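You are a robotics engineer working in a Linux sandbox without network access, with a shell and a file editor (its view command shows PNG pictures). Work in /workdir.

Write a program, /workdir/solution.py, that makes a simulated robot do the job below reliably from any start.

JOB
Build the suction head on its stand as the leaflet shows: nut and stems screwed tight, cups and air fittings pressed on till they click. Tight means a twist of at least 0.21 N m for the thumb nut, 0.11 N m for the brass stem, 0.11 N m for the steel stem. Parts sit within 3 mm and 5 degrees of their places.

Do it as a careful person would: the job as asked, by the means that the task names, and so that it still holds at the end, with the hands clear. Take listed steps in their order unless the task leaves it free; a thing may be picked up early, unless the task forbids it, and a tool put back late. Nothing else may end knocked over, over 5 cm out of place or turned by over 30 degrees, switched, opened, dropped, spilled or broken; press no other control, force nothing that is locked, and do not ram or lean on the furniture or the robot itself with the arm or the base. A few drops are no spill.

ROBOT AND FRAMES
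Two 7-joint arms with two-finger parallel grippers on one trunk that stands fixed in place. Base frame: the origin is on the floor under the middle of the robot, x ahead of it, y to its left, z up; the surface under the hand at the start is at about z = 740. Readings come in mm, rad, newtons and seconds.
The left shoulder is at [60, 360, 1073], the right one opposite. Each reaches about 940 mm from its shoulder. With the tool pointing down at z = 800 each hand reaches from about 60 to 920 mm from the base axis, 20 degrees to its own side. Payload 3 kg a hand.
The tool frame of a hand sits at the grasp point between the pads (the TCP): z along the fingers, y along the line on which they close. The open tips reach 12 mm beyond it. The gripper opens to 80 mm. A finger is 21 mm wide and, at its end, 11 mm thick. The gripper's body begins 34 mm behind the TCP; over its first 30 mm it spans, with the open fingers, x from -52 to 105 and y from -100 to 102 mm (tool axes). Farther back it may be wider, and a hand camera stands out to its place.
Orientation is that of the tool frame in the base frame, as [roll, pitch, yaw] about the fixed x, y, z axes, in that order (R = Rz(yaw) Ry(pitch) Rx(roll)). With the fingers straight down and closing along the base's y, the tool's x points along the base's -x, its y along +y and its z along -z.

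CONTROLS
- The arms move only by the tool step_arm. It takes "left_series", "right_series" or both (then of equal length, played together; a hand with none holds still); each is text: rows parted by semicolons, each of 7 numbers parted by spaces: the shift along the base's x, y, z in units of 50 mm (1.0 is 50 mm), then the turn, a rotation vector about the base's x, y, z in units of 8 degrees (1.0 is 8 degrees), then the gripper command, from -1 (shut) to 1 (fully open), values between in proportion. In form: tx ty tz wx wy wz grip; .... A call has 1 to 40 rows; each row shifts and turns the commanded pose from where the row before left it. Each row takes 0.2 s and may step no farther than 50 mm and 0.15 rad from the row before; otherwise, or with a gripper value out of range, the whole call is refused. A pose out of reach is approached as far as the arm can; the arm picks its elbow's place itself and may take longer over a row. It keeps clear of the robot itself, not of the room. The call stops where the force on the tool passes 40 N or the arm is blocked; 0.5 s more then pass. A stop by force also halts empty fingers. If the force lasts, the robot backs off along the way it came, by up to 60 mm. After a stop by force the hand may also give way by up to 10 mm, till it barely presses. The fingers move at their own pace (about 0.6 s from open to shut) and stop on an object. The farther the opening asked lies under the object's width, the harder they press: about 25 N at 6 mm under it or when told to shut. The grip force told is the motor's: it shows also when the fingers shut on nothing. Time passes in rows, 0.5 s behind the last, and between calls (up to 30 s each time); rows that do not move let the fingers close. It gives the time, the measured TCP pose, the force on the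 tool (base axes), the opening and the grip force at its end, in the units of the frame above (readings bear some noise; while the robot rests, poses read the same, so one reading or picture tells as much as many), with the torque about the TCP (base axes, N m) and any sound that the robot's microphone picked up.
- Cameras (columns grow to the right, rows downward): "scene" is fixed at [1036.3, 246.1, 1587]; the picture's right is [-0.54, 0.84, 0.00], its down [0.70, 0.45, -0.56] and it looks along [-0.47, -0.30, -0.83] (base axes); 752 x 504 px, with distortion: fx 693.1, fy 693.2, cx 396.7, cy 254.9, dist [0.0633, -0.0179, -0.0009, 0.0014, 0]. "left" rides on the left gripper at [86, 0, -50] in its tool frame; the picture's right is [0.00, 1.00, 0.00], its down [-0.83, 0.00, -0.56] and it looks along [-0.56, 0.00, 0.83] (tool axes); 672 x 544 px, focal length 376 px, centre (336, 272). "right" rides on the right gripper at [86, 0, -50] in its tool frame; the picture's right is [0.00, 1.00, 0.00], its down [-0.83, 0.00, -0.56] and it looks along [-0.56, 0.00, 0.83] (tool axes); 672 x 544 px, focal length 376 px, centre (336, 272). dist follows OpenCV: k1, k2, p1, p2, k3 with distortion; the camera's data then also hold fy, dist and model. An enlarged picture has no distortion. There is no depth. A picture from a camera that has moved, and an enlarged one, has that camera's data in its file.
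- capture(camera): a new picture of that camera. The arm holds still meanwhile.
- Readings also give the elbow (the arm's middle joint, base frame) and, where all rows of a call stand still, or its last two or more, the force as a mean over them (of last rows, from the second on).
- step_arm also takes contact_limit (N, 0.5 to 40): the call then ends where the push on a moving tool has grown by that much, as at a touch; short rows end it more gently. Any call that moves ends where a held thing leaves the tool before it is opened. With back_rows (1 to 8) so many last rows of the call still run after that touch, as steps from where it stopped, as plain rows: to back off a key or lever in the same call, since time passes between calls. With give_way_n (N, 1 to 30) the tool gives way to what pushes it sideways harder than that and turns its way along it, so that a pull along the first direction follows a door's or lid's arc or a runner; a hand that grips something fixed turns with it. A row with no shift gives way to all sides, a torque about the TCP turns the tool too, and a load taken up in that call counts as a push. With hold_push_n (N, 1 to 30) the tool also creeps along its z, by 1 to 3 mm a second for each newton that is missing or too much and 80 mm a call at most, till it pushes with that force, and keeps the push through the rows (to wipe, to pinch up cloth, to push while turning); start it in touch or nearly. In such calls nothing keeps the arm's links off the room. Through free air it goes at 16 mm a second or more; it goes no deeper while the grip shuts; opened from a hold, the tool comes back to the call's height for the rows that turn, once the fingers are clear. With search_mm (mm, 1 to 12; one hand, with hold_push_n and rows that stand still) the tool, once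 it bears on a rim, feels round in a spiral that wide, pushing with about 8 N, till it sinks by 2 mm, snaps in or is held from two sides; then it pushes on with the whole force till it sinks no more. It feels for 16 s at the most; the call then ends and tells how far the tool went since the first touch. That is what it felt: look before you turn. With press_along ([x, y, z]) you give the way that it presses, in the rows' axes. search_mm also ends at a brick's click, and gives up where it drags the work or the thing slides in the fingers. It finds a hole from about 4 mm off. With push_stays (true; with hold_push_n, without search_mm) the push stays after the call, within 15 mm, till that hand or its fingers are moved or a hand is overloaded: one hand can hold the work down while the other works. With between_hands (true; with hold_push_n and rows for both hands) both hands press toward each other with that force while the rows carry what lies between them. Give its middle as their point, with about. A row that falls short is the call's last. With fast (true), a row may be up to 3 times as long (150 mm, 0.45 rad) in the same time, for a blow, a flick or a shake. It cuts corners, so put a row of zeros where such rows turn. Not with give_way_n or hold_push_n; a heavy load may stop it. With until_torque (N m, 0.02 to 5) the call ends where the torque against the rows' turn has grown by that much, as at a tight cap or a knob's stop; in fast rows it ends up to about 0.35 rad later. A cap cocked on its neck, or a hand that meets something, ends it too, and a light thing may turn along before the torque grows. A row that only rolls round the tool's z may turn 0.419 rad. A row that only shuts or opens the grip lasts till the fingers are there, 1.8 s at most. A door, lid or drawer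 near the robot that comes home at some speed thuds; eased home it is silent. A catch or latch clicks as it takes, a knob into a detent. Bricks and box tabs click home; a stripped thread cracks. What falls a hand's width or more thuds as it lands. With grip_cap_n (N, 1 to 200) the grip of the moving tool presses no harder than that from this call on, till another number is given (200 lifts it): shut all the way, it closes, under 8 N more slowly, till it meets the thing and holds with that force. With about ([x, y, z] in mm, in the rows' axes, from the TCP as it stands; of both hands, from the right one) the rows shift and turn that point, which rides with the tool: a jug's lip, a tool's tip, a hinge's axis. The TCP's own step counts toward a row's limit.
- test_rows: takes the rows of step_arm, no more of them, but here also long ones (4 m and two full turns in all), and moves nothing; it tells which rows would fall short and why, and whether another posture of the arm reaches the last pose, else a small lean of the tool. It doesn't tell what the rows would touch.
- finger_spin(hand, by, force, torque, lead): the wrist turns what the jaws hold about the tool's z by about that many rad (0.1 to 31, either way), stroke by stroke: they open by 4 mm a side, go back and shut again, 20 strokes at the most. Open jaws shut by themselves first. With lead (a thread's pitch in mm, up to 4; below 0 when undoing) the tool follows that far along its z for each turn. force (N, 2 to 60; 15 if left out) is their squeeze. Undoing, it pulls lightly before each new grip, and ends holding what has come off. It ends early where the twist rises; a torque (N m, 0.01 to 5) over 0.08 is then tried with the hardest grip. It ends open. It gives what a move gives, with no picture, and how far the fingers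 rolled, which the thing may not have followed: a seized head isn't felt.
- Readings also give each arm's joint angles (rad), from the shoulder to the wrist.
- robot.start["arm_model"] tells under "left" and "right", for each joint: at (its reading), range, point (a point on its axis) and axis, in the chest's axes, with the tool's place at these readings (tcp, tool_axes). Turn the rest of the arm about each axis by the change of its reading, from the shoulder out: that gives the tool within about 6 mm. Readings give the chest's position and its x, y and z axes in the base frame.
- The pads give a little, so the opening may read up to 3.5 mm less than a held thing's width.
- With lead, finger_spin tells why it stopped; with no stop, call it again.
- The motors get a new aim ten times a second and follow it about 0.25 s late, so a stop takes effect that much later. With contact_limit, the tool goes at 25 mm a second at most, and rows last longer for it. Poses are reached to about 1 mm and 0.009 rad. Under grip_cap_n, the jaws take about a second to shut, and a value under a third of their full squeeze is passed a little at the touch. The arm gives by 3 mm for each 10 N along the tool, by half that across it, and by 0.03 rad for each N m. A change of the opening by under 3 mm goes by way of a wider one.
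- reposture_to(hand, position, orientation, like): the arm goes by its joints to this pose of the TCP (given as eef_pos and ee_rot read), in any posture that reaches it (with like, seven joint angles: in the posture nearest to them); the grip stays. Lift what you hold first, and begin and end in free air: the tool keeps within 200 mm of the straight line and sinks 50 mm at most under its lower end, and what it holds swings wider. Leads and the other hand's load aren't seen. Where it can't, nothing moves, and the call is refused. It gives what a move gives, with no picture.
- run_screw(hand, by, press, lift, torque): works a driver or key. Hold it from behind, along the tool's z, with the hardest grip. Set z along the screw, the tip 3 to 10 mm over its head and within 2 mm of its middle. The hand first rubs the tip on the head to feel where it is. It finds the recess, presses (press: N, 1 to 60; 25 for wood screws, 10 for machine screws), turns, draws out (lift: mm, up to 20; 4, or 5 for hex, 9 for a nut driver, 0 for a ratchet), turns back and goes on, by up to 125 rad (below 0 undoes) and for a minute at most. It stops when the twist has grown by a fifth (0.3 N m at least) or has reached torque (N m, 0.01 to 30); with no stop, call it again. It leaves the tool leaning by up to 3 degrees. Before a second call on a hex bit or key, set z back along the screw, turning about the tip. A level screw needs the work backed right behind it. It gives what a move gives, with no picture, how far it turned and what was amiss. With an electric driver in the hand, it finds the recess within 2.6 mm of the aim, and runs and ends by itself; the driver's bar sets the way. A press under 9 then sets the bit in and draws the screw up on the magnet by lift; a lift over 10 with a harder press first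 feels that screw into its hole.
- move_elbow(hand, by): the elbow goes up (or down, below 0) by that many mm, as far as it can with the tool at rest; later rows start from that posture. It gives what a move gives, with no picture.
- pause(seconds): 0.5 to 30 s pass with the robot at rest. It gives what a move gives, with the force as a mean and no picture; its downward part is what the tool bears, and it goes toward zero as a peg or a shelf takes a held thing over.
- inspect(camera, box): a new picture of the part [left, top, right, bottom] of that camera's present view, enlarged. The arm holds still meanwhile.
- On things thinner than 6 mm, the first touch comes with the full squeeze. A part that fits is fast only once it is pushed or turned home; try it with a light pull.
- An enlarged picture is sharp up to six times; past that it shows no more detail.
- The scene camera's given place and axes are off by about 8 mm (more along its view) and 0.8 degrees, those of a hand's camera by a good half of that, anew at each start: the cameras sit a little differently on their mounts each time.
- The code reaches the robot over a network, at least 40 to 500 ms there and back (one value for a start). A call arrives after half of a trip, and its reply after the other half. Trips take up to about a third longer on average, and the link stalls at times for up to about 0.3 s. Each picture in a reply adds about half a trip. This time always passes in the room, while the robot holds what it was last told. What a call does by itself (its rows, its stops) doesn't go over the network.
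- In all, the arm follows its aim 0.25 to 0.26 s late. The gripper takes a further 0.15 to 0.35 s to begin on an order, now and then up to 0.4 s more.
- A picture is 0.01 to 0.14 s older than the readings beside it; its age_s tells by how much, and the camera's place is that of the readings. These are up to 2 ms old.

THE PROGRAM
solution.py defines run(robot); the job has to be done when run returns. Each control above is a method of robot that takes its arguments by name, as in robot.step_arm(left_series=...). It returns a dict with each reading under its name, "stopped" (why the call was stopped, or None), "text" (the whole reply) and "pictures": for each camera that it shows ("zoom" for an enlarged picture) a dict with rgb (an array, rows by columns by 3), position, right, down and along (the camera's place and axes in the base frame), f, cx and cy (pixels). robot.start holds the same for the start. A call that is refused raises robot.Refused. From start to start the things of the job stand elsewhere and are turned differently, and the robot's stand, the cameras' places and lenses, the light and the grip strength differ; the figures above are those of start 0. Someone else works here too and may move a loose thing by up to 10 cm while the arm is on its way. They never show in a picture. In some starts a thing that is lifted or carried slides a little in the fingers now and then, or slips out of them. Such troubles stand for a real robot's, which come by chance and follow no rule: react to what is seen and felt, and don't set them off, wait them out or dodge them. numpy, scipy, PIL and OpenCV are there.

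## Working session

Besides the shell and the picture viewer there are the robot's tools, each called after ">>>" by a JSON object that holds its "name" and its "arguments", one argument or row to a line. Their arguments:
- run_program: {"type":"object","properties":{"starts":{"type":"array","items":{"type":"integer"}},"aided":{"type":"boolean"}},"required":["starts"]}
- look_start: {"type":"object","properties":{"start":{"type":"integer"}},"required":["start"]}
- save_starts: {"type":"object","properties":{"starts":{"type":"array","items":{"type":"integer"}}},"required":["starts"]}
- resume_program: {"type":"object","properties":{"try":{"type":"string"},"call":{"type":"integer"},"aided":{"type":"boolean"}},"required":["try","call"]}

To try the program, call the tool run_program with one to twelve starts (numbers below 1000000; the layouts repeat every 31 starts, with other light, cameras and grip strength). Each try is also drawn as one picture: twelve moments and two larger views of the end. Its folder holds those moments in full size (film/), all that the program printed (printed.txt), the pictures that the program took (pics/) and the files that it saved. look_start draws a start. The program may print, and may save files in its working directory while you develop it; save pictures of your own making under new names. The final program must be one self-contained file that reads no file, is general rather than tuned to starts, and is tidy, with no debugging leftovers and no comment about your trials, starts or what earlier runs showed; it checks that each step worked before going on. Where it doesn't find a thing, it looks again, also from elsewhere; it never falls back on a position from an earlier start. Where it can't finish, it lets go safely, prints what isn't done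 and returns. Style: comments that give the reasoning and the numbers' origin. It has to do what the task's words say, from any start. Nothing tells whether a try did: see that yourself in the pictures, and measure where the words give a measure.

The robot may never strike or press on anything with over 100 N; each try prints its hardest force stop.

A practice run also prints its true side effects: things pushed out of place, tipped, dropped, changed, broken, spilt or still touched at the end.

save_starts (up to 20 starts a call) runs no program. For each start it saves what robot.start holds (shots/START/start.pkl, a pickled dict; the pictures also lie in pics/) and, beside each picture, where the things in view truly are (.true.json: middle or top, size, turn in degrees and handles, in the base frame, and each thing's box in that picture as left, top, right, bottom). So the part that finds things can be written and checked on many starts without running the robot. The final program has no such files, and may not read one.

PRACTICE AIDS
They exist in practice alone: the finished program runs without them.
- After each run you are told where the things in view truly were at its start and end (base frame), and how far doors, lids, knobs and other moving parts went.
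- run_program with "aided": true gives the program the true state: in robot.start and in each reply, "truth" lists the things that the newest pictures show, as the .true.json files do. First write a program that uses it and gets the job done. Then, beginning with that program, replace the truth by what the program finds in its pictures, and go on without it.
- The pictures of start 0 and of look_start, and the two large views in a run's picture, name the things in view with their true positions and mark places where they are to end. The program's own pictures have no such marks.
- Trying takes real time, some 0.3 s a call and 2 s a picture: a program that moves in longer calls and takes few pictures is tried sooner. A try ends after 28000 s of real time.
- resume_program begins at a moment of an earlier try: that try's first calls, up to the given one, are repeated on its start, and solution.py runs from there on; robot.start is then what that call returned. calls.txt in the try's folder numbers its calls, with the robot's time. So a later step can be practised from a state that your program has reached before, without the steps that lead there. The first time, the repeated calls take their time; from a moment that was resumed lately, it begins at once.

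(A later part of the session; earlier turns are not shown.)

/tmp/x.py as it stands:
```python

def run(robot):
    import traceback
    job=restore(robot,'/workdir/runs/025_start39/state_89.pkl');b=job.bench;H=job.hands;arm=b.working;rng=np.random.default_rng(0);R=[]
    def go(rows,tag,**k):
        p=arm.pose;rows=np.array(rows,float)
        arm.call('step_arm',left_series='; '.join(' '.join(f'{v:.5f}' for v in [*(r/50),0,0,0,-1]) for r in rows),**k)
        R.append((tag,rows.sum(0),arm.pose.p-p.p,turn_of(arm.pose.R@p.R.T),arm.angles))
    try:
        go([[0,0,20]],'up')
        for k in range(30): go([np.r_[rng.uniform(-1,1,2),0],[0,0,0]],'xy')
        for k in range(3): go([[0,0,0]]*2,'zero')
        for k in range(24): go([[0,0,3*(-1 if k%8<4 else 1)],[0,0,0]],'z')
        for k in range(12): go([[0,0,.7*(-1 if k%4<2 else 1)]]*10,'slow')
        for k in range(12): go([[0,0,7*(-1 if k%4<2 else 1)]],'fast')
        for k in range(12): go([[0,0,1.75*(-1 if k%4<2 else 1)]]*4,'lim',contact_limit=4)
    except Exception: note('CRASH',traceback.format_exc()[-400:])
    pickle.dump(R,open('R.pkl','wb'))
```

```bash
cd /workdir && ls && ls src dev && wc -l src/*.py && cat build.sh && cat dev/res.sh && cat dev/r.sh dev/par.sh && df -h . | tail -1
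```

```text
build.sh
dev
mont.py
pics
runs
shots
solution.py
src
start0
v
dev:
base.py
c1.py
c2.py
cache_009_start0.pkl
cache_009_start10.pkl
cache_009_start23.pkl
cache_009_start5.pkl
cache_010_start12.pkl
cache_010_start15.pkl
cache_010_start29.pkl
cache_010_start3.pkl
cache_010_start6.pkl
cache_010_start7.pkl
cache_024_start1.pkl
cache_024_start10.pkl
cache_024_start12.pkl
cache_024_start15.pkl
cache_024_start3.pkl
cache_024_start5.pkl
cache_024_start6.pkl
cache_024_start7.pkl
cache_parts_009_start0.pkl
cache_parts_009_start10.pkl
cache_parts_009_start23.pkl
cache_parts_010_start12.pkl
cache_parts_010_start15.pkl
cache_parts_010_start29.pkl
cache_parts_010_start3.pkl
cache_parts_010_start6.pkl
cache_parts_010_start7.pkl
cal0.py
cal3.npy
cams3.pkl
e.py
e1.py
e2.py
e3.py
ed.py
g1.py
g2.py
g3.py
g4.py
g5.py
g6.py
h1.py
harness.py
k1.py
k2.py
k3.py
k4.py
k5.py
k6.py
k7.py
lay.py
lg.sh
mont.py
n1.py
off.py
p2.py
par.sh
pics.py
plan1.py
plan2.py
q.py
r.sh
res.sh
sb.sh
sol.py
src_ctx4
src_ctx5
src_ctx6
t1.py
t2.py
t3.py
t4.py
t5.py
t6.py
t7.py
t8.py
tx.sh
util.py
x1.py
x2.py
x3.py
x4.py
x5.py
x6.py
x7.py
x8.py
x9.py

src:
00_head.py
10_geometry.py
20_shapes.py
25_parts.py
30_vision.py
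35_search.py
36_fixtures.py
37_finder.py
40_arm.py
50_space.py
55_bench.py
60_grips.py
70_hands.py
80_job.py
    12 src/00_head.py
   345 src/10_geometry.py
   113 src/20_shapes.py
    79 src/25_parts.py
   154 src/30_vision.py
   175 src/35_search.py
    52 src/36_fixtures.py
   114 src/37_finder.py
   211 src/40_arm.py
   100 src/50_space.py
   312 src/55_bench.py
   251 src/60_grips.py
   325 src/70_hands.py
   209 src/80_job.py
  2452 total
#!/bin/bash
# usage: build.sh [extra dev files]
cd /workdir; cat src/*.py > dev/sol.py; cat dev/sol.py "$@" > solution.py
#!/bin/bash
# res.sh RUN CALL [upto]
cd /workdir; sed "s/RUN/$1/; s/CALL/$2/; s/UPTO/${3:-11}/g" dev/x9.py > /tmp/x.py; ./build.sh dev/harness.py /tmp/x.py; ls runs/$1/state_$2.pkl
#!/bin/bash
# r.sh script [args]: runs a dev script with a time limit
cd /workdir; OMP_NUM_THREADS=1 OPENBLAS_NUM_THREADS=1 PYTHONPATH=$PYTHONPATH:dev timeout -s INT ${T:-90} python3 -u "$@" 2>&1 | grep -v "^    \|^  File.*\(lay\|plan2\)" | tail -${N:-40} | cut -c1-${W:-200}
#!/bin/bash
# usage: par.sh script args...   (splits the args over two processes)
s=$1; shift; a=(); b=(); i=0
for x in "$@"; do if (( i++ % 2 )); then b+=("$x"); else a+=("$x"); fi; done
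T=${T:-550} N=${N:-60} dev/r.sh $s "${a[@]}" > /tmp/a.txt 2>&1 & T=${T:-550} N=${N:-60} dev/r.sh $s "${b[@]}" > /tmp/b.txt 2>&1; wait; cat /tmp/a.txt /tmp/b.txt
/dev/vda        252G  3.0G   79G   4% /
```

```bash
cd /workdir && cat src/80_job.py
```

```text
# ---------------------------------------------------------------------------
# The job: what to do next, and what to do when a step has failed.
# ---------------------------------------------------------------------------

class Job:
    SETBACKS = 12  # for each part
    STEPS = 40

    def __init__(self, robot):
        self.bench = Bench(robot)
        self.hands = Hands(self.bench)

    def in_the_way(self, part):
        """A loose part that has to go first: it lies on this one or at its seat, or could not be reached afterward."""
        bench = self.bench
        seated = Thing(part.shape, bench.seat(part))
        zone = footprint([seated], 6)
        for other in bench.loose():
            if other is part:
                continue
            on_it = other.gap(part.cloud) < 2.5 and other.middle[2] > part.cloud[:, 2].min() + 4
            if on_it or zone[Chart.cells(other.cloud)].any():
                return other
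            now, then = (Planner(bench, other, bench.fixed() + more) for more in ([], [seated]))
            if not then.can_hold(moving_grips(other), other.pose, 1.5) and now.can_hold(moving_grips(other), other.pose, 1.5):
                return other
        return None

    def hindrances(self, part, grips, goals):
        """The loose parts for which alone there is no plan, the nearest to the hand first."""
        plan = Planner(self.bench, part, self.bench.fixed()).plan(grips, goals) if self.bench.loose() != [part] else None
        if plan is None:
            return []
        hands = [(plan.grip.tool(pose, stance.spin).shifted(shift), stance.opening)
                 for pose, stance in ((part.skewed(plan.skew), plan.take), (plan.goal, plan.leave))
                 for shift in [0 * UP] + shifts_along(stance.way)]
        gaps = []
        for other in self.bench.loose():
            space = Space(self.bench, plan.arm, [other])
            gap = min(Hand(opening).gap(tool, other.cloud, 5) for tool, opening in hands)
            if other is not part and (gap < 2 or not space.reaches(hands[0][0])):
                gaps.append((gap, other))
        return [other for _, other in sorted(gaps, key=lambda pair: pair[0])]

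    def next_places(self, part):
        """Where a part may go next, as lists of goals, the best list first. A part is stood up where it can,
        and if its turn has come, then at a place from which it can be mounted. Else it is laid on its side."""
        bench = self.bench
        if part.pose.tilt < 2.2 or not len(part.topples):
            places = bench.places(part)
            if part is bench.next_part():
                planner, seat = Planner(bench, part), [(0.0, bench.seat(part))]
                yield [(cost, place) for cost, place in places if planner.plan_from(place, mounting_grips(part), seat)]
            yield places
        if part.pose.tilt > 0.5 and part.leeway > 0.25:
            yield from (bench.places(part, share * part.leeway) for share in (0.5, 1))
        if part.pose.tilt > 0.5 and len(part.topples):
            # The hand can turn it by little more than a right angle; let go a bit short, it drops on its side.
            for short in (0.0, 0.3, 0.55):
                yield bench.places(part, part.topples[0] + short) if part.pose.tilt > 2.2 or not short else []

    def set_aside(self, part, waiting=()):
        """Puts a part on a free place in easy reach."""
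        bench = self.bench
        if part.pose.tilt > 0.01 and not part.examined:
            return bench.examine(part)
        planner = Planner(bench, part)
        for goals in self.next_places(part):
            plan = planner.plan(moving_grips(part), goals)
            note("aside", part.name, len(goals), plan and (plan.arm.name, round(plan.cost, 2), plan.grip.local.axis, plan.grip.local.p, plan.goal.p, round(plan.goal.tilt, 2), plan.skew, plan.take[2:]))
            if plan:
                return self.hands.take(part, plan) and self.hands.put_down(part, plan)
            others = [other for other in self.hindrances(part, moving_grips(part), goals) if other not in waiting]
            if others:
                return self.set_aside(others[0], (*waiting, part))
        shove = None if bench.at_seat(part) else planner.shove()
        note("shove", part.name, shove and (shove[0].name, shove[1].p, shove[1].axis, shove[2]))
        if shove:
            return self.hands.shove(part, *shove)
        others = [other for other in bench.near(part) if other in bench.loose() and other not in waiting]
        if others:
            return self.set_aside(min(others, key=lambda other: other.gap(part.cloud)), (*waiting, part))
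        part.forget()
        raise Setback(f"there is no way to grip the {part.name}")

    def advance(self, part):
        """One step toward having the part in its place."""
        bench = self.bench
        for other in bench.parts:
            if other is not part and other.pose is None and other.last_place is not None:
                # A part that has just been lost may lie in the way, or on the place thought to be free.
                bench.look_round(other.last_place)
                other.last_place = None
        if part.pose is None:
            cover = [other for other in bench.loose() if other.pose.tilt > 0.01]
            return self.set_aside(cover[0]) if cover and part.last_place is None else bench.seek(part)
        if (part.twist or part.clicks) and bench.at_seat(part):
            return self.finish(part)
        other = self.in_the_way(part)
        if other or part.pose.tilt > 0.01:
            return self.set_aside(other or part)
        goals = [(0.0, bench.seat(part))]
        plan = Planner(bench, part).plan(mounting_grips(part), goals)
        note("plan", part.name, plan and (plan.arm.name, round(plan.cost, 2), plan.grip.local.axis, plan.grip.along, plan.grip.local.p, plan.take[2:], plan.leave[2:]))
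        if plan is None:
            self.set_aside((self.hindrances(part, mounting_grips(part), goals) + [part])[0])
        elif self.hands.take(part, plan):
            self.hands.mount(part, plan)

    def finish(self, part):
        """A part that is on its thread or in its hole already may be fast there; pulling it would lift the whole head."""
        seat = self.bench.seat(part)
        part.clicked &= part.pose.p[2] < seat.p[2] + 2.5
        if part.clicked:
            part.pose, part.done = seat, True
            return
        plan = Planner(self.bench, part).plan_from(seat, mounting_grips(part), [(0.0, seat)])
        if plan is None:
            raise Setback(f"there is no way to grip the {part.name} at its seat")
        if self.hands.grasp(part, plan):
            self.hands.fasten(part, plan, plan.arm.pose.raised(seat.p[2] - part.pose.p[2]))

    def recover(self):
        """Gets the hand out and empty: a part that it still holds is set down on a free place, or else where it was."""
        bench, arm = self.bench, self.bench.working
        if arm.load and arm.load.clicked:
            self.hands.let_go(arm, arm.plan.leave.opening)
        self.hands.withdraw(arm)
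        if arm.load:
            part, plan = arm.load, arm.plan
            leave = Planner(bench, part).leave(arm, plan.grip, plan.take.spin, bench.places(part, round(plan.goal.tilt, 2)))
            self.hands.put_down(part, Plan(arm, plan.grip, plan.take, *(leave or (plan.take, arm.origin))))

    def persist(self, step, done, aim):
        """Repeats a step till it is done, recovering from each setback."""
        setbacks, troubled = 0, False
        for _ in range(self.STEPS):
            try:
                if troubled:
                    self.recover()
                troubled = False
                if done():
                    return
                checkpoint(self, "step " + aim)
                step()
            except Setback as setback:
                note("SETBACK", setback)
                setbacks, troubled = setbacks + setback.weight, True
                if setbacks >= self.SETBACKS:
                    raise
        raise Setback(f"there are too many steps to {aim}")

    def centre(self):
        """The play of the pins lets the head's tip swing by about as much as is allowed, so it is left in the middle."""
        bench, cup = self.bench, self.bench.parts[8]
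        planner, across = Planner(bench, cup), (0.0, np.pi)
        for grip, arm in itertools.product(mounting_grips(cup), sorted(bench.arms, key=bench.toll)):
            stance = planner.best_stance(arm, grip, cup.pose, across)
            if stance and any(self.hands.centre(Plan(arm, grip, stance, stance, cup.pose)) for _ in range(3)):
                return
            if stance:
                break
        print(f"The head stays {np.degrees(bench.swing):.1f} degrees off the stand's line.")

    def inspect(self):
        """A last look from three sides at the parts that lie on top. Any that doesn't sit right counts as not done."""
        bench = self.bench
        views = bench.views_of(bench.stand.pose.out([105, 0, 100]), 250, 200)
        for part in bench.parts:
            if part.clicks and views:
                pose = bench.find_at_seat(part, views)
                if pose is None or length(pose.p - part.pose.p) > 3:
                    part.forget()

    def build(self):
        bench, asides = self.bench, itertools.cycle((0, 100, -40))
        self.persist(lambda: bench.first_look(next(asides)), lambda: bench.arms[0].camera.known, "find the stand")
        self.assemble()

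    def mount_all(self):
        for part in self.bench.parts:
            self.persist(lambda: self.advance(part), lambda: part.done, f"mount the {part.name}")

    def assemble(self):
        self.mount_all()
        checkpoint(self, "end")
        self.centre()
        self.inspect()
        self.mount_all()

    def stand_back(self):
        """Whatever has happened, the hands end empty and clear."""
        for step in (self.recover, self.recover, *(functools.partial(self.bench.go_home, arm) for arm in self.bench.arms)):
            try:
                step()
            except Setback as setback:
                print(f"While standing back: {setback}.")


def run(robot):
    job = Job(robot)
    try:
        job.build()
    except Setback as setback:
        print(f"Giving up: {setback}.")
    if job.bench.stand:
        job.stand_back()
    undone = [part.name for part in job.bench.parts if not part.done]
    print("Not done: " + ", ".join(undone) if undone else "The suction head is built.")
```

```bash
cd /workdir && cat src/70_hands.py
```

```text
# ---------------------------------------------------------------------------
# Taking, carrying and fitting the parts.
# ---------------------------------------------------------------------------

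DOWN = [0, 0, -1]


class Hands:
    """The single moves of the job, each checked by sight and by feel."""

    def __init__(self, bench):
        self.bench = bench

    # Seeing.

    def sight(self, arm, part):
        """Finds a part again, close to where it is thought to be, from where the hand is. Tells how far off that was."""
        views, others = [arm.view(part.middle, 2.2 * part.shape.radius + 20)], self.bench.near(part)
        if part.shape is ARM:
            views.append(arm.view(part.pose.p, 90))
        turning = 0.1 * bool(part.period or part.pose.tilt > 0.01)
        thing = Thing(part.shape, best_match(part.shape, [part.pose], square(6, 1.5), views, 2, others, True)[1])
        share = fit(thing, views, [3, 3, 0, 0, 0, turning], others=others)
        score = likeness(thing, NO_SHIFT, views, 1, others, True)[0]
        note("sight", part.name, thing.pose.p - part.pose.p, wrap(thing.pose.yaw - part.pose.yaw), share, score)
        if score < 0.6 * part.sure or share < 0.5:
            part.miss()
            raise Setback(f"the {part.name} isn't where it should be")
        off, part.pose = length(thing.middle - part.middle), thing.pose
        return off

    def check_hold(self, arm):
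        """Measures how far the part has slid down between the fingers. One picture tells no depth,
        so the part is kept on the plumb line on which it was taken."""
        part = arm.load
        if part.shape is ARM:
            return self.check_long_hold(arm)
        view = arm.view(part.middle - 8 * UP, min(110, 2.2 * part.shape.radius + 35))
        pose, slides, found = view.tool @ arm.hold, np.arange(-1.5, 48, 1.5), []
        scores = likeness(Thing(part.shape, pose), -slides[:, None] * UP, [view], 2, past_fingers=True)
        for slide in {0.0, slides[scores.argmax()]}:
            thing = Thing(part.shape, pose.raised(-slide))
            share = fit(thing, [view], [0.03, 0.03, 1.5, 0, 0, 0.03 * bool(part.period)])
            score = likeness(thing, NO_SHIFT, [view], 1, past_fingers=True)[0]
            note("hold", part.name, slide, thing.pose.p - pose.p, wrap(thing.pose.yaw - pose.yaw), share, score, arm.width)
            found.append((share * score * (0.8 if slide else 1), share, thing.pose))
        _, share, pose = max(found, key=lambda match: match[0])
        if share > 0.45:
            arm.hold = view.tool.inverse() @ pose
        if share < 0.3 or length(arm.hold.p - arm.taken.p) > 4:
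            raise Setback(f"the {part.name} has slid in the fingers")

    def check_long_hold(self, arm):
        """The tool arm is large enough for one picture to tell its whole pose. As it tapers, the pads
        meet it at two points only: it may pivot about them, or be squeezed out toward its hub."""
        view, best = arm.view(), (0.0, None)
        pose = view.tool @ arm.hold
        for slide, pivot in itertools.product((0, -5), (0, 0.08, -0.08, 0.16, -0.16)):
            thing = Thing(ARM, pose.turned(pose.R[:, 1] * pivot, view.tool.p + 8 * view.tool.axis).shifted(pose.R[:, 0] * slide))
            share = fit(thing, [view], [4, 1, 3, 0.01, 0.08, 0.02], (4, 3, 2, 1.2, 0.8, 0.5, 0.4), axes=pose.R)
            best = max(best, (share, thing.pose), key=lambda match: match[0])
            if share > 0.8:
                break
        note("hold arm", pose.into(best[1].p), turn_of(pose.R.T @ best[1].R) * 1000, best[0], slide, pivot, arm.width)
        if best[0] > 0.55:
            arm.hold = view.tool.inverse() @ best[1]
            arm.load.pose = arm.pose @ arm.hold
        slid = arm.hold.into([0, 0, 8]) - arm.taken.into([0, 0, 8])
        if best[0] < 0.55 or abs(slid[0]) > 9 or slid[2] > 5.5 or angle_between(arm.hold.axis, arm.taken.axis) > 0.2:
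            raise Setback("the tool arm has slid in the fingers")

    def measure_stud(self, arm, hover):
        """The tool arm in the hand hides the stud, so the hand steps to either side. Measured with
        the same camera as the tool arm, the stud shares its errors. Gives how far it is off."""
        bench, flange, views = self.bench, self.bench.parts[0], []
        for side in (-1, 1):
            if bench.go_if_free(arm, hover.shifted(hover.R[:, 1] * 48 * side)):
                views.append(arm.view(flange.pose.out(UP * 40), 80))
                views[-1].screens.append(Thing(ARM, arm.load.pose))
        thing = Thing(FLANGE, flange.pose)
        share = fit(thing, views, [2, 2, 2 * (len(views) > 1), 0, 0, 0.015], (3, 2, 1.2, 0.8, 0.5, 0.4), bench.near(flange))
        note("stud", flange.pose.into(thing.pose.p), wrap(thing.pose.yaw - flange.pose.yaw), share)
        return (thing.pose.p - flange.pose.p) * (share > 0.45)

    def measure_head(self, arm, spot):
        """Finds the flange on the stand; or the tool arm once it is on, and with it how far the head has swung.
        Gives how far it stands off the stand's middle."""
        bench, swings = self.bench, self.bench.parts[2].done
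        guide = bench.parts[2 * swings]
        views, others = [arm.view(spot, 85), arm.view()], bench.near(guide) + [arm.load] * bool(arm.load)
        poses = [bench.seat(guide).turned(UP * (swing - bench.swing)) for swing in np.arange(-5 * swings, 5 * swings + 1) / 100]
        thing = Thing(guide.shape, best_match(guide.shape, poses, square(1.5, 1.5), views, 1.5, others, True)[1])
        share = fit(thing, views, [1, 1, 0, 0, 0, 0.015 * swings], others=others)
        off = thing.pose.p - bench.seat(guide).p
        note("head", off, bench.swing, wrap(thing.pose.yaw - bench.stand.pose.yaw), share)
        if share < 0.45 or length(off) > 2.5:
            return np.zeros(3)
        bench.swung(wrap(thing.pose.yaw - bench.stand.pose.yaw))
        return off

    # Going in among things, and out again.

    def approach(self, arm, tool, way, height):
        """From free air along a stance's way, to so high over the tool's pose. False if the hand met something."""
        arm.hover, above = tool.p + way, tool.raised(way[2])
        return arm.follow(line(arm.pose, above, 8) + line(above, tool.raised(height), 10), contact_limit=6)

    def withdraw(self, arm):
        """Back the way it came: up, and then out."""
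        if arm.hover is not None:
            above = arm.pose.raised(max(0.0, arm.hover[2] - arm.pose.p[2]))
            if not arm.follow(line(arm.pose, above, 12) + line(above, Pose(arm.hover, above.R), 12), contact_limit=15):
                raise Setback(f"the {arm.name} hand is caught")
            arm.hover = None

    def grasp(self, part, plan):
        """False if the part turns out to stand a little elsewhere, so that the plan has to be made anew."""
        arm, bench, (_, spin, opening, way) = plan.arm, self.bench, plan.take
        bench.send(arm, plan.grip.tool(part.skewed(plan.skew), spin).shifted(way), opening)
        if self.sight(arm, part) > 2.5:
            return False
        pose = part.skewed(plan.skew)
        tool = plan.grip.tool(pose, spin)
        if self.approach(arm, tool, way, 5):
            # On a thin part every millimetre of pad counts, so the fingertips feel for what it lies on.
            arm.lower(tool, -1.2 * plan.grip.thin, 2, contact_limit=3)
        if arm.pose.p[2] > tool.p[2] + 2.5:
            bench.blocked.append(tool)
            part.forget()
            raise Setback(f"the hand met something beside the {part.name}")
        # A part that doesn't stand may be caught on a slope, and the full squeeze would then shoot it away.
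        for squeeze, most in ((5, 12), (200, 2.5))[part.pose.tilt < 0.01:]:
            arm.grip(0, squeeze)
            if arm.stopped:
                # A fingertip has caught on what the part lies on, and that has halted the fingers.
                arm.move(arm.pose.raised(1))
                arm.grip(0, squeeze)
            note("width", arm.width, plan.grip.width, arm.pose.p - tool.p, squeeze)
            # The pads give by up to 3.5 mm (task sheet).
            if not -4 < arm.width - plan.grip.width < most:
                part.forget()
                arm.grip(opening)
                raise Setback(f"the fingers didn't close on the {part.name} as they should")
        # Closing, the pads bring it to their middle and square to them.
        hold, pads = arm.pose.inverse() @ pose, plan.grip.tool(Pose(), spin)
        centre = hold.out(pads.p)
        hold = hold.turned(turn_of(swing(hold.R @ pads.R[:, 1], [0, 1, 0])), centre).shifted(-centre * [0, 1, 0])
        arm.load, arm.hold, arm.taken, arm.plan, arm.origin = part, hold, hold, plan, pose
        part.examined = False
        return True

    def take(self, part, plan):
        if not self.grasp(part, plan):
            return False
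        part.clicked = False
        self.withdraw(plan.arm)
        self.check_hold(plan.arm)
        return True

    def leaving(self, plan, goal):
        """The tool's pose that puts the part, as it is held now, at the goal."""
        return plan.turned(goal) @ plan.arm.hold.inverse()

    def let_go(self, arm, opening):
        arm.load = None
        arm.grip(opening)

    def put_down(self, part, plan):
        """Down till it touches the mat: that holds also if it hangs lower than was thought."""
        arm, tool = plan.arm, self.leaving(plan, plan.goal)
        self.bench.go(arm, tool.shifted(plan.leave.way))
        if self.approach(arm, tool, plan.leave.way, 5):
            arm.move(tool.raised(-4), 1.5, contact_limit=3)
        note("put down", part.name, arm.pose.p - tool.p, arm.force, bool(arm.stopped))
        self.let_go(arm, plan.leave.opening)
        part.pose = plan.turned(plan.goal).shifted((arm.pose.p - tool.p) * [1, 1, 0])
        self.withdraw(arm)
        if plan.goal.tilt > 0.01:
            # On its side it settles and may roll, so it is looked for anew.
            part.forget()
        else:
            self.sight(arm, part)

    def shove(self, part, arm, tool, push, goal):
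        self.bench.send(arm, tool.raised(HOVER), 0.0)
        if self.approach(arm, tool, UP * HOVER, 0):
            arm.move(tool.shifted(push), 4, contact_limit=8)
            note("shoved", arm.pose.p - tool.p, push, arm.force, arm.stopped)
            arm.move(arm.pose.shifted(-4 * unit(push)))
            arm.hover, part.pose = arm.pose.p + UP * HOVER, goal
        self.bench.blocked.append(tool)
        part.forget()
        self.withdraw(arm)

    # Fitting a part.

    def line_up(self, part, plan):
        """Brings the part over its seat, measures both once more, and gives the seat as this camera sees it."""
        arm, bench, off = plan.arm, self.bench, np.zeros(3)
        bench.go(arm, self.leaving(plan, bench.seat(part)).shifted(plan.leave.way))
        if part.shape is ARM:
            off = self.measure_stud(arm, arm.pose)
            bench.go(arm, self.leaving(plan, bench.seat(part)).shifted(plan.leave.way))
        elif part.shape is not FLANGE:
            off = self.measure_head(arm, bench.seat(part).p + UP * part.entry)
        self.check_hold(arm)
        return bench.seat(part).shifted(off)

    def find_stud(self, part, plan, seat):
        """The least push on its hub makes the tool arm pivot in the fingers, so the stud can't be felt for.
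        The hub is dipped onto it by 4.5 mm, and a picture tells whether it has stayed behind."""
        arm = plan.arm
        for _ in range(3):
            hub = arm.hold.p
            arm.lower(self.leaving(plan, seat), part.entry - 4.5, 2, contact_limit=5)
            note("dip", seat.into(part.pose.p), arm.scatter, bool(arm.stopped))
            self.check_hold(arm)
            if length(arm.hold.p - hub) < 1.2:
                return
            arm.move(self.leaving(plan, seat).raised(part.entry + 4), 4, contact_limit=6)
        raise Setback("the tool arm misses the stud")

    def enter(self, arm, part, tool):
        """Lowers the part till it bears. Where that is on a rim or a pin, it is felt round for the way in."""
        def left():
            return 0.0 if part.clicked else arm.pose.p[2] - tool.p[2]

        arm.lower(tool, -2, 3, contact_limit=5)
        note("lower", part.name, arm.pose.p - tool.p, arm.force, bool(arm.stopped))
        for width in (3, 4, 6):
            if left() < part.driven + 1.8 or left() > part.entry + 3.5:
                break
            if part.period and left() < part.entry - 4 or part.period and width > 3:
                # Its holes have to meet two pins: under a light push it is turned to and fro.
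                hub = part.pose.p
                arm.follow([arm.pose.turned(UP * 0.07 * np.sin(a), hub) for a in np.arange(1, 17) * np.pi / 8],
                           hold_push_n=4, press_along=DOWN, give_way_n=4)
                note("wiggle", arm.pose.p - tool.p, arm.force, arm.stopped)
            if left() > part.driven + 1.8:
                arm.rest(5, hold_push_n=8, search_mm=width, press_along=DOWN)
                note("search", arm.pose.p - tool.p, arm.force, arm.stopped)
        if left() > part.driven + 1.8:
            raise Setback(f"the {part.name} doesn't go in")

    def screw(self, arm, part, tool):
        """Spins it down till the twist rises, then tries it with the hardest grip for half as much again as is asked."""
        arm.load, wide = None, arm.width + 14
        for _ in range(6):
            # M8 has a pitch of 1.25 mm.
            arm.call("finger_spin", hand=arm.name, by=31, force=20, torque=1.5 * part.twist, lead=1.25)
            arm.order = arm.width
            note("spin", arm.pose.p - tool.p, arm.width, arm.text[arm.text.find("fingers rolled"):].replace("\n", " "))
            if "nothing" in (arm.stopped or ""):
                break
            if arm.stopped or arm.pose.p[2] < tool.p[2]:
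                start = arm.pose
                arm.grip(0)
                before = arm.moment[2]
                arm.follow([arm.pose.turned(-UP * 0.03 * row) for row in range(1, 17)], until_torque=1.5 * part.twist)
                note("twist", before, arm.moment[2], arm.width, wrap(arm.pose.yaw - start.yaw), arm.stopped)
                tight = "torque" in (arm.stopped or "")
                arm.grip(wide)
                arm.move(Pose(arm.pose.p, start.R))
                if tight:
                    return
        part.forget()
        arm.grip(wide)
        raise Setback(f"the {part.name} doesn't get tight")

    def press(self, arm, part, tool):
        """Harder and harder till it clicks. If no click is heard, a pull too light to lift the head tells."""
        for push in (12, 20, 30):
            if not part.clicked:
                arm.rest(5, hold_push_n=push, press_along=DOWN)
                note("press", push, arm.pose.p - tool.p, arm.force, arm.width, arm.stopped, part.clicked)
        if not part.clicked:
            arm.rest(5, hold_push_n=1, press_along=DOWN)
            if arm.move(arm.pose.raised(10), 1, contact_limit=4):
                raise Setback(f"the {part.name} doesn't click")
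            part.clicked = True
            arm.move(tool, 1, contact_limit=6)

    def fasten(self, part, plan, tool):
        arm, bench = plan.arm, self.bench
        self.enter(arm, part, tool)
        if part.twist:
            self.screw(arm, part, tool)
        elif part.clicks:
            self.press(arm, part, tool)
        if not part.twist:
            self.let_go(arm, plan.leave.opening)
        part.pose, part.done = bench.seat(part), True
        self.withdraw(arm)
        if not part.clicks:
            self.measure_head(arm, part.pose.p + UP * part.entry)
            self.sight(arm, part)
            part.pose = bench.seat(part)

    def mount(self, part, plan):
        checkpoint(self, "holding " + part.name)
        arm, seat = plan.arm, self.line_up(part, plan)
        tool = self.leaving(plan, seat)
        if not self.approach(arm, tool, plan.leave.way, part.entry + 4) and length((arm.pose.p - tool.p)[:2]) > 4:
            self.bench.blocked.append(tool)
            raise Setback(f"the hand met something beside the {part.name}'s seat")
        if part.shape is ARM:
            self.find_stud(part, plan, seat)
        self.fasten(part, plan, self.leaving(plan, seat))

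    def centre(self, plan):
        """Shuts the fingers round the outer cup where that should be, which swings the head there."""
        arm, cup, (_, spin, opening, way) = plan.arm, self.bench.parts[8], plan.take
        self.bench.send(arm, plan.grip.tool(cup.pose, spin).shifted(way), opening)
        self.measure_head(arm, cup.pose.p - 50 * UP)
        if abs(self.bench.swing) < 0.007:
            return True
        tool = plan.grip.tool(self.bench.stand.pose @ cup.seat, spin)
        if self.approach(arm, tool, way, 4) and arm.lower(tool, 0, 2, contact_limit=6):
            arm.grip(0)
            note("centred", arm.pose.p - tool.p, arm.force, arm.width)
            arm.grip(opening)
        self.withdraw(arm)
        return False
```

```bash
cd /workdir && cat src/55_bench.py
```

```text
# ---------------------------------------------------------------------------
# The bench as it is known, and the looking that keeps it known.
# ---------------------------------------------------------------------------

NO_SHIFT = np.zeros((1, 3))


class Bench:
    # Places and yaws from which a hand's camera, 20 degrees off the vertical, takes in the whole bench.
    # The fingertips then are 360 mm up, a hand's width over the leaflet.
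    LOOKOUTS = [([400, -60, 460], 0.0), ([600, 230, 450], -1.57), ([800, -20, 450], -3.13)]

    def __init__(self, robot):
        self.arms = [Arm(robot, "left"), Arm(robot, "right")]
        self.working = self.arms[0]
        self.table = 740.0  # "about", by the task sheet; measured along with the stand
        self.stand = self.tray = self.leaflet = self.mat = None
        self.bare = np.zeros(Chart.GRID.shape[:2], bool)  # where the mat holds nothing but known things
        self.parts = parts_of_the_job()
        self.swing = 0.0  # pins and dowels have play, so the head can swing about its stud by a degree or two
        self.blocked = []  # tool poses on the way down to which the hand met something

    # What is where.

    def other(self, arm):
        return self.arms[arm is self.arms[0]]

    def loose(self):
        return [part for part in self.parts if part.pose and not part.done and all(part is not arm.load for arm in self.arms)]

    def next_part(self):
        return next((part for part in self.parts if not part.done), None)

    def fixed(self):
        return [self.stand, self.tray, self.leaflet] + [part for part in self.parts if part.done]

    def things(self):
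        return self.fixed() + self.loose()

    def near(self, thing, within=60):
        return [other for other in self.things() if other is not thing and other.gap(thing.cloud[::5]) < within]

    def seat(self, part):
        return self.stand.pose @ upright([0, 0, 0], self.swing) @ part.seat

    def swung(self, swing):
        self.swing = swing
        for part in self.parts:
            if part.done:
                part.pose = self.seat(part)

    def workplace(self):
        """The mat in front of the leaflet, as far as a tipped hand reaches; parts may overhang its edge."""
        shoulders = np.min([np.linalg.norm((Chart.GRID - arm.joints.shoulder)[..., :2], axis=2) for arm in self.arms], axis=0)
        return (self.mat > -12) & (self.leaflet.pose.into(Chart.GRID)[..., 1] < 10) & (shoulders < 940)

    def has_failed(self, tool):
        return any(length(tool.p - bad.p) < 12 and abs(tool.R[:, 1] @ bad.R[:, 1]) > 0.9 and tool.axis @ bad.axis > 0.98
                   for bad in self.blocked)

    def toll(self, arm):
        """What it costs a plan to change arms, and to bring in one whose camera isn't checked yet."""
        return 0.4 * (arm is not self.working) + 0.8 * (not arm.camera.known)

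    def places(self, part, tilt=0.0):
        """Free places on the mat for a part, as (cost, pose), cheapest first. Good ones are near,
        well away from other things and from the mat's edge, and in easy reach of a hand that points down."""
        def clearance(blocked):
            return ndimage.distance_transform_edt(~blocked) * Chart.CELL

        free = clearance(footprint([thing for thing in self.things() if thing is not part]) | ~(self.bare & self.workplace()))
        prices = 0.04 * np.maximum(0, 35 - free) + 0.03 * np.maximum(0, 55 - clearance(footprint([self.stand]))) \
            + 0.04 * np.maximum(0, 50 - self.mat) + 99 * (free < 10)
        spots = Chart.GRID[::8, ::8][free[::8, ::8] > 14] + UP * self.table
        away = np.linalg.norm((spots - part.middle)[:, :2], axis=1)
        reach = np.min([self.toll(arm) + 0.02 * np.maximum(0, np.linalg.norm((spots - arm.joints.shoulder)[:, :2], axis=1) - 700)
                        for arm in self.arms], axis=0)
        places = []
        for yaw in np.arange(0, 6.2, np.pi / 4) if tilt else np.arange(0, part.period, np.pi / 4) if part.period else [0.0]:
            outline = part.resting(np.zeros(3), yaw, tilt).out(part.shape.cloud[::9])
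            costs = prices[Chart.cells(spots[:, None] + outline)].max(1) + reach + 0.003 * away + 0.5 * (away < 25)
            for _ in range(3 if tilt or part.period else 8):
                if len(costs) and costs.min() < 99:
                    spot = spots[costs.argmin()]
                    places.append((costs.min(), part.resting(spot, yaw, tilt)))
                    costs[np.linalg.norm(spots - spot, axis=1) < 45] = 99
        return sorted(places, key=lambda place: place[0])

    # Getting about.

    def home(self, arm):
        """High in front of the shoulder, out of the other arm's way. Any nearer, and the elbow would swing outward."""
        return Pose([540, 360 * arm.side, self.table + 500], tool_axes(0))

    def go(self, arm, goal):
        """Brings a hand to a pose by a free way, with the other one at home."""
        self.go_home(self.other(arm))
        self.working = arm
        self.travel(arm, goal)

    def send(self, arm, goal, opening):
        """Brings an empty hand to its work; if that is its first, by way of checking its camera."""
        if not arm.camera.known:
            self.calibrate(arm, [])
        arm.order = opening
        self.go(arm, goal)

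    def go_home(self, arm):
        if length(arm.pose.p - self.home(arm).p) > 30:
            self.travel(arm, self.home(arm))

    def travel(self, arm, goal):
        poses = Space(self, arm).route(goal)
        if poses is None or (abs(arm.angles[2]) > 0.6 and arm.angles[1] > 0.3):
            # The elbow has drifted to one side; on top, it leaves the arm the most room.
            arm.call("move_elbow", hand=arm.name, by=100)
            note("elbow", arm.angles, poses is None, arm.stopped)
            poses = Space(self, arm).route(goal)
        if poses is None and abs(arm.angles[2]) > 0.2:
            self.unwind(arm)
            poses = Space(self, arm).route(goal)
        if poses is None:
            raise NoWay(f"there is no free way for the {arm.name} hand")
        if not arm.follow(poses + [goal]):
            raise Setback(f"the {arm.name} hand was stopped on its way: {arm.stopped}")
        if length(arm.pose.p - goal.p) > 8:
            raise Setback(f"the {arm.name} hand fell short")

    def unwind(self, arm):
        """On long ways the joints drift. High in front of the shoulder there is room to take up the usual posture again."""
        pose = Pose([540, 150 * arm.side, self.table + 400], tool_axes(-0.6 * arm.side))
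        poses = Space(self, arm).route(pose)
        if poses is not None and arm.follow(poses + [pose]):
            arm.call("reposture_to", hand=arm.name, position=pose.p.tolist(), like=arm.joints.solve(pose).tolist(),
                     orientation=Rotation.from_matrix(pose.R).as_euler("xyz").tolist())
            note("unwound", arm.angles, arm.pose.p, arm.stopped)

    # Looking.

    def lookouts(self, aside=0.0):
        return [staring(np.array(place) + [0, aside, self.table], 0, pitched(yaw, 0.25)) for place, yaw in self.LOOKOUTS]

    def first_look(self, aside):
        """Finds the fixtures and then the parts. Till then the hands stay above anything that a bench may hold."""
        (left, right), views = self.arms, []
        for arm in self.arms:
            arm.move(arm.pose.raised(max(0.0, self.table + 390 - arm.pose.p[2])), 40)
        right.move(self.home(right), 45)
        for pose in self.lookouts(aside)[::-1 if aside > 0 else 1]:
            left.follow(line(left.pose, pose, 45) + [pose] * 2)
            views.append(left.panorama())
        if not (left.camera.balance(views) and self.find_fixtures(views)):
            raise Lost("the stand and the leaflet are nowhere to be seen")
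        self.calibrate(left, views)
        self.survey(views, self.workplace())

    def find_fixtures(self, views):
        camera = views[0].camera
        camera.error = Pose()
        stand = find_stand(views, self.table)
        share = stand and fit_with_camera(stand, views, [15, 15, 4, 0, 0, 0.1], camera)
        note("stand", share)
        leaflet = find_leaflet(views, stand) if stand and share > 0.6 else None
        if leaflet is None:
            return False
        share = fit(leaflet, views, [15, 15, 0, 0, 0, 0.1], (16, 12, 8, 5, 3, 2))
        note("leaflet", share, leaflet.pose.p, leaflet.pose.yaw)
        self.stand, self.leaflet, self.tray = stand, leaflet, Thing(TRAY, stand.pose @ TRAY_ON_BENCH)
        self.table = stand.pose.p[2]
        self.mat = mat_outline(views, self.table)
        return True

    def viewpoint(self, arm, point, distance, yaw, pitch, space):
        """A free pose from which the camera looks at a point, as near to the wish as can be; None if there is none."""
        for more, turned, tipped in sorted(itertools.product((0, 40, 90), np.arange(-3, 3.1, 0.3), (0, 0.3, -0.3, 0.6)),
                                           key=lambda c: c[0] / 80 + abs(c[1]) + 1.5 * abs(c[2])):
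            pose = staring(point, distance + more, pitched(yaw + turned, pitch + tipped))
            if arm.joints.may_reach(pose) and space.lowest(pose) > 85 and space.hand_gap(pose, 80) > 20 \
                    and space.reaches(pose) and in_sight(point[None], (pose @ LENS).p, [self.leaflet])[0]:
                return pose
        return None

    def go_if_free(self, arm, pose):
        """One place to look from is as good as the next, so those without a way to them are left out."""
        arm.order = arm.order if arm.load else 80.0
        try:
            self.go(arm, pose)
        except NoWay:
            return False
        return True

    def calibrate(self, arm, views):
        """The camera's mount is off by some mm. Seen from all round, the stand stays put only if that is allowed for."""
        seat, space = self.stand.pose.out([0, 0, SEAT_TOP]), Space(self, arm)
        ahead = bearing(seat - arm.joints.shoulder)
        first = arm is self.arms[0]
        for yaw, pitch in ((-3.0, 0.0), (-2.0, 0.7), (-1.0, 0.0), (0.2, 0.0), (1.4, 0.5)):
            pose = self.viewpoint(arm, seat, 170, ahead + yaw * arm.side, pitch, space)
            if pose and self.go_if_free(arm, pose):
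                views = views + [arm.view(seat, 110)]
                if not first and len(views) < 4:
                    views.append(arm.view())
        if len(views) < 5 or not (first or arm.camera.balance(views[1:4:2])):
            raise Setback(f"the {arm.name} camera doesn't get to see the stand")
        freedom = [5, 5, 4, 0, 0, 0.02] if first else [0.5, 0.5, 0.3, 0, 0, 0.002]
        stand, others = Thing(STAND, self.stand.pose), self.near(self.stand)
        if not first:
            fit_with_camera(stand, views, freedom, arm.camera, others)
        share = fit(stand, views, freedom, (4, 3, 2, 1.5, 1, 0.7, 0.5, 0.4), others, [arm.camera])
        note("calibrated", arm.name, share, stand.pose.p, stand.pose.yaw, arm.camera.shift, arm.camera.error.p)
        if share < 0.6:
            raise Setback(f"the {arm.name} camera's pictures of the stand don't agree")
        arm.camera.known, self.stand.pose = True, stand.pose
        self.table = self.stand.pose.p[2]
        self.tray.pose = self.stand.pose @ TRAY_ON_BENCH

    def views_of(self, spot, distance, size):
        """Pictures of a place, so many mm across, from up to three sides; by the other arm if this one can't get there."""
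        views = []
        for arm in sorted(self.arms, key=self.toll):
            ahead, space = bearing(spot - arm.joints.shoulder), Space(self, arm)
            for yaw in (-2.7, -1.0, 0.7)[::-1 if arm.angles[6] > -0.8 else 1]:
                pose = self.viewpoint(arm, spot, distance, ahead + yaw * arm.side, 0.15, space)
                if pose and not arm.camera.known:
                    self.calibrate(arm, [])
                if pose and self.go_if_free(arm, pose):
                    views.append(arm.view(spot, size))
            if views:
                break
        return views

    def stand_on_support(self, part):
        """A part that stands has its foot at the height of what is under it, which is known better than pictures tell."""
        if part.pose.tilt < 0.01:
            plumb = part.pose.out(part.shape.middle * [1, 1, 0]) + UP * np.arange(5, -5, -0.1)[:, None]
            solid = np.min([plumb[:, 2] - self.table] + [thing.distance(plumb) for thing in self.near(part, 10)], axis=0) < 0.05
            if solid.any() and not solid[0]:
                part.pose = part.pose.raised(plumb[solid.argmax(), 2] - part.pose.p[2])

    def survey(self, views, region):
        """Forgets the parts in the region that are no longer where they were, and looks for all that are missing:
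        the plain ones first, so that they are ruled out for the rest."""
        for part in self.loose():
            if region[Chart.cells(part.middle)] \
                    and best_match(part.shape, [part.pose], square(3, 1.5), views, 2, self.near(part))[0] < 0.65 * part.sure:
                note("gone", part.name)
                part.forget()
        for part in (self.parts[k] for k in (2, 0, 1, 4, 5, 8, 7, 9, 10, 6, 3)):
            if part.pose is None:
                score, pose = Finder(views, self.things(), self.table, region).search(part)
                note("search", part.name, score, pose and pose.p, pose and pose.tilt)
                if score > 0.8 * part.sure:
                    part.pose = pose
                    self.stand_on_support(part)
        seen = Chart.layers(views, "mat", self.table).max(0)
        bare = ndimage.binary_closing((seen.filled(0) > 0.5) | footprint(self.things(), 8), iterations=3)
        self.bare = np.where(region & ~np.ma.getmaskarray(seen), bare, self.bare)

    def look_round(self, spot):
        """Someone may move a thing by 100 mm (task sheet); one that fell seldom gets farther."""
        spot = np.array([*spot[:2], self.table + 15])
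        views = self.views_of(spot, 280, 320)
        if views:
            self.survey(views, self.workplace() & (np.linalg.norm((Chart.GRID - spot)[..., :2], axis=2) < 135))

    def look_all_over(self):
        arm = self.arms[0]
        self.survey([arm.panorama() for pose in self.lookouts() if self.go_if_free(arm, pose)], self.workplace())

    def find_at_seat(self, part, views):
        """Looks for a part on or in its seat, anywhere from home to just about to enter."""
        seat, others = self.seat(part), [other for other in self.fixed() if other is not part]
        poses = [seat @ upright([0, 0, 0], yaw) for yaw in (np.arange(0, np.pi, 0.2) if part.period == np.pi else [0.0])]
        shifts = np.concatenate([square(3, 1.5) + UP * height for height in np.arange(0, part.entry + 2, 1.5)])
        thing = Thing(part.shape, best_match(part.shape, poses, shifts, views, 2, others)[1])
        share = fit(thing, views, [1.5, 1.5, 2, 0, 0, 0.05 * bool(part.period)], others=others)
        score = likeness(thing, NO_SHIFT, views, 1, others)[0]
        note("at seat?", part.name, thing.pose.p - seat.p, wrap(thing.pose.yaw - seat.yaw), share, score)
        return thing.pose if score > 0.7 * part.sure and share > 0.55 else None

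    def at_seat(self, part):
        off = part.pose.p - self.seat(part).p
        return part.pose.tilt < 0.01 and length(off[:2]) < 5 and -3 < off[2] < part.entry + 3

    def seek(self, part):
        """Looks where it was last, then all over, then at one piece of the bench after the other from nearer by."""
        seated = Thing(part.shape, self.seat(part))
        if part.last_place is not None and length((part.last_place - seated.middle)[:2]) < 25:
            part.pose = self.find_at_seat(part, self.views_of(seated.middle, 190, 2.2 * part.shape.radius + 40))
        if part.last_place is not None and part.pose is None:
            self.look_round(part.last_place)
        if part.pose is None:
            self.look_all_over()
        for spot in Chart.GRID[20::85, 20::85][ndimage.binary_dilation(self.workplace(), iterations=20)[20::85, 20::85]]:
            if part.pose is None:
                self.look_round(spot)
        if part.pose is None:
            raise Lost(f"the {part.name} is nowhere to be seen")

    def examine(self, part):
        """How a part lies that doesn't stand has to be measured from close by and from several sides."""
        views = self.views_of(part.middle, 170 + part.shape.radius, 2.2 * part.shape.radius + 40)
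        others, before = self.near(part), part.pose
        part.pose = best_match(part.shape, [part.pose], square(6, 1.5), views, 2, others)[1]
        share = fit(part, views, [3, 3, 3, 0.2, 0.2, 0.2], (3, 2, 1.5, 1, 0.7, 0.5, 0.4), others)
        score = likeness(part, NO_SHIFT, views, 1, others)[0]
        note("examined", part.name, part.pose.p - before.p, before.tilt, part.pose.tilt, share, score)
        part.examined = True
        if score < 0.7 * part.sure:
            part.miss()
```

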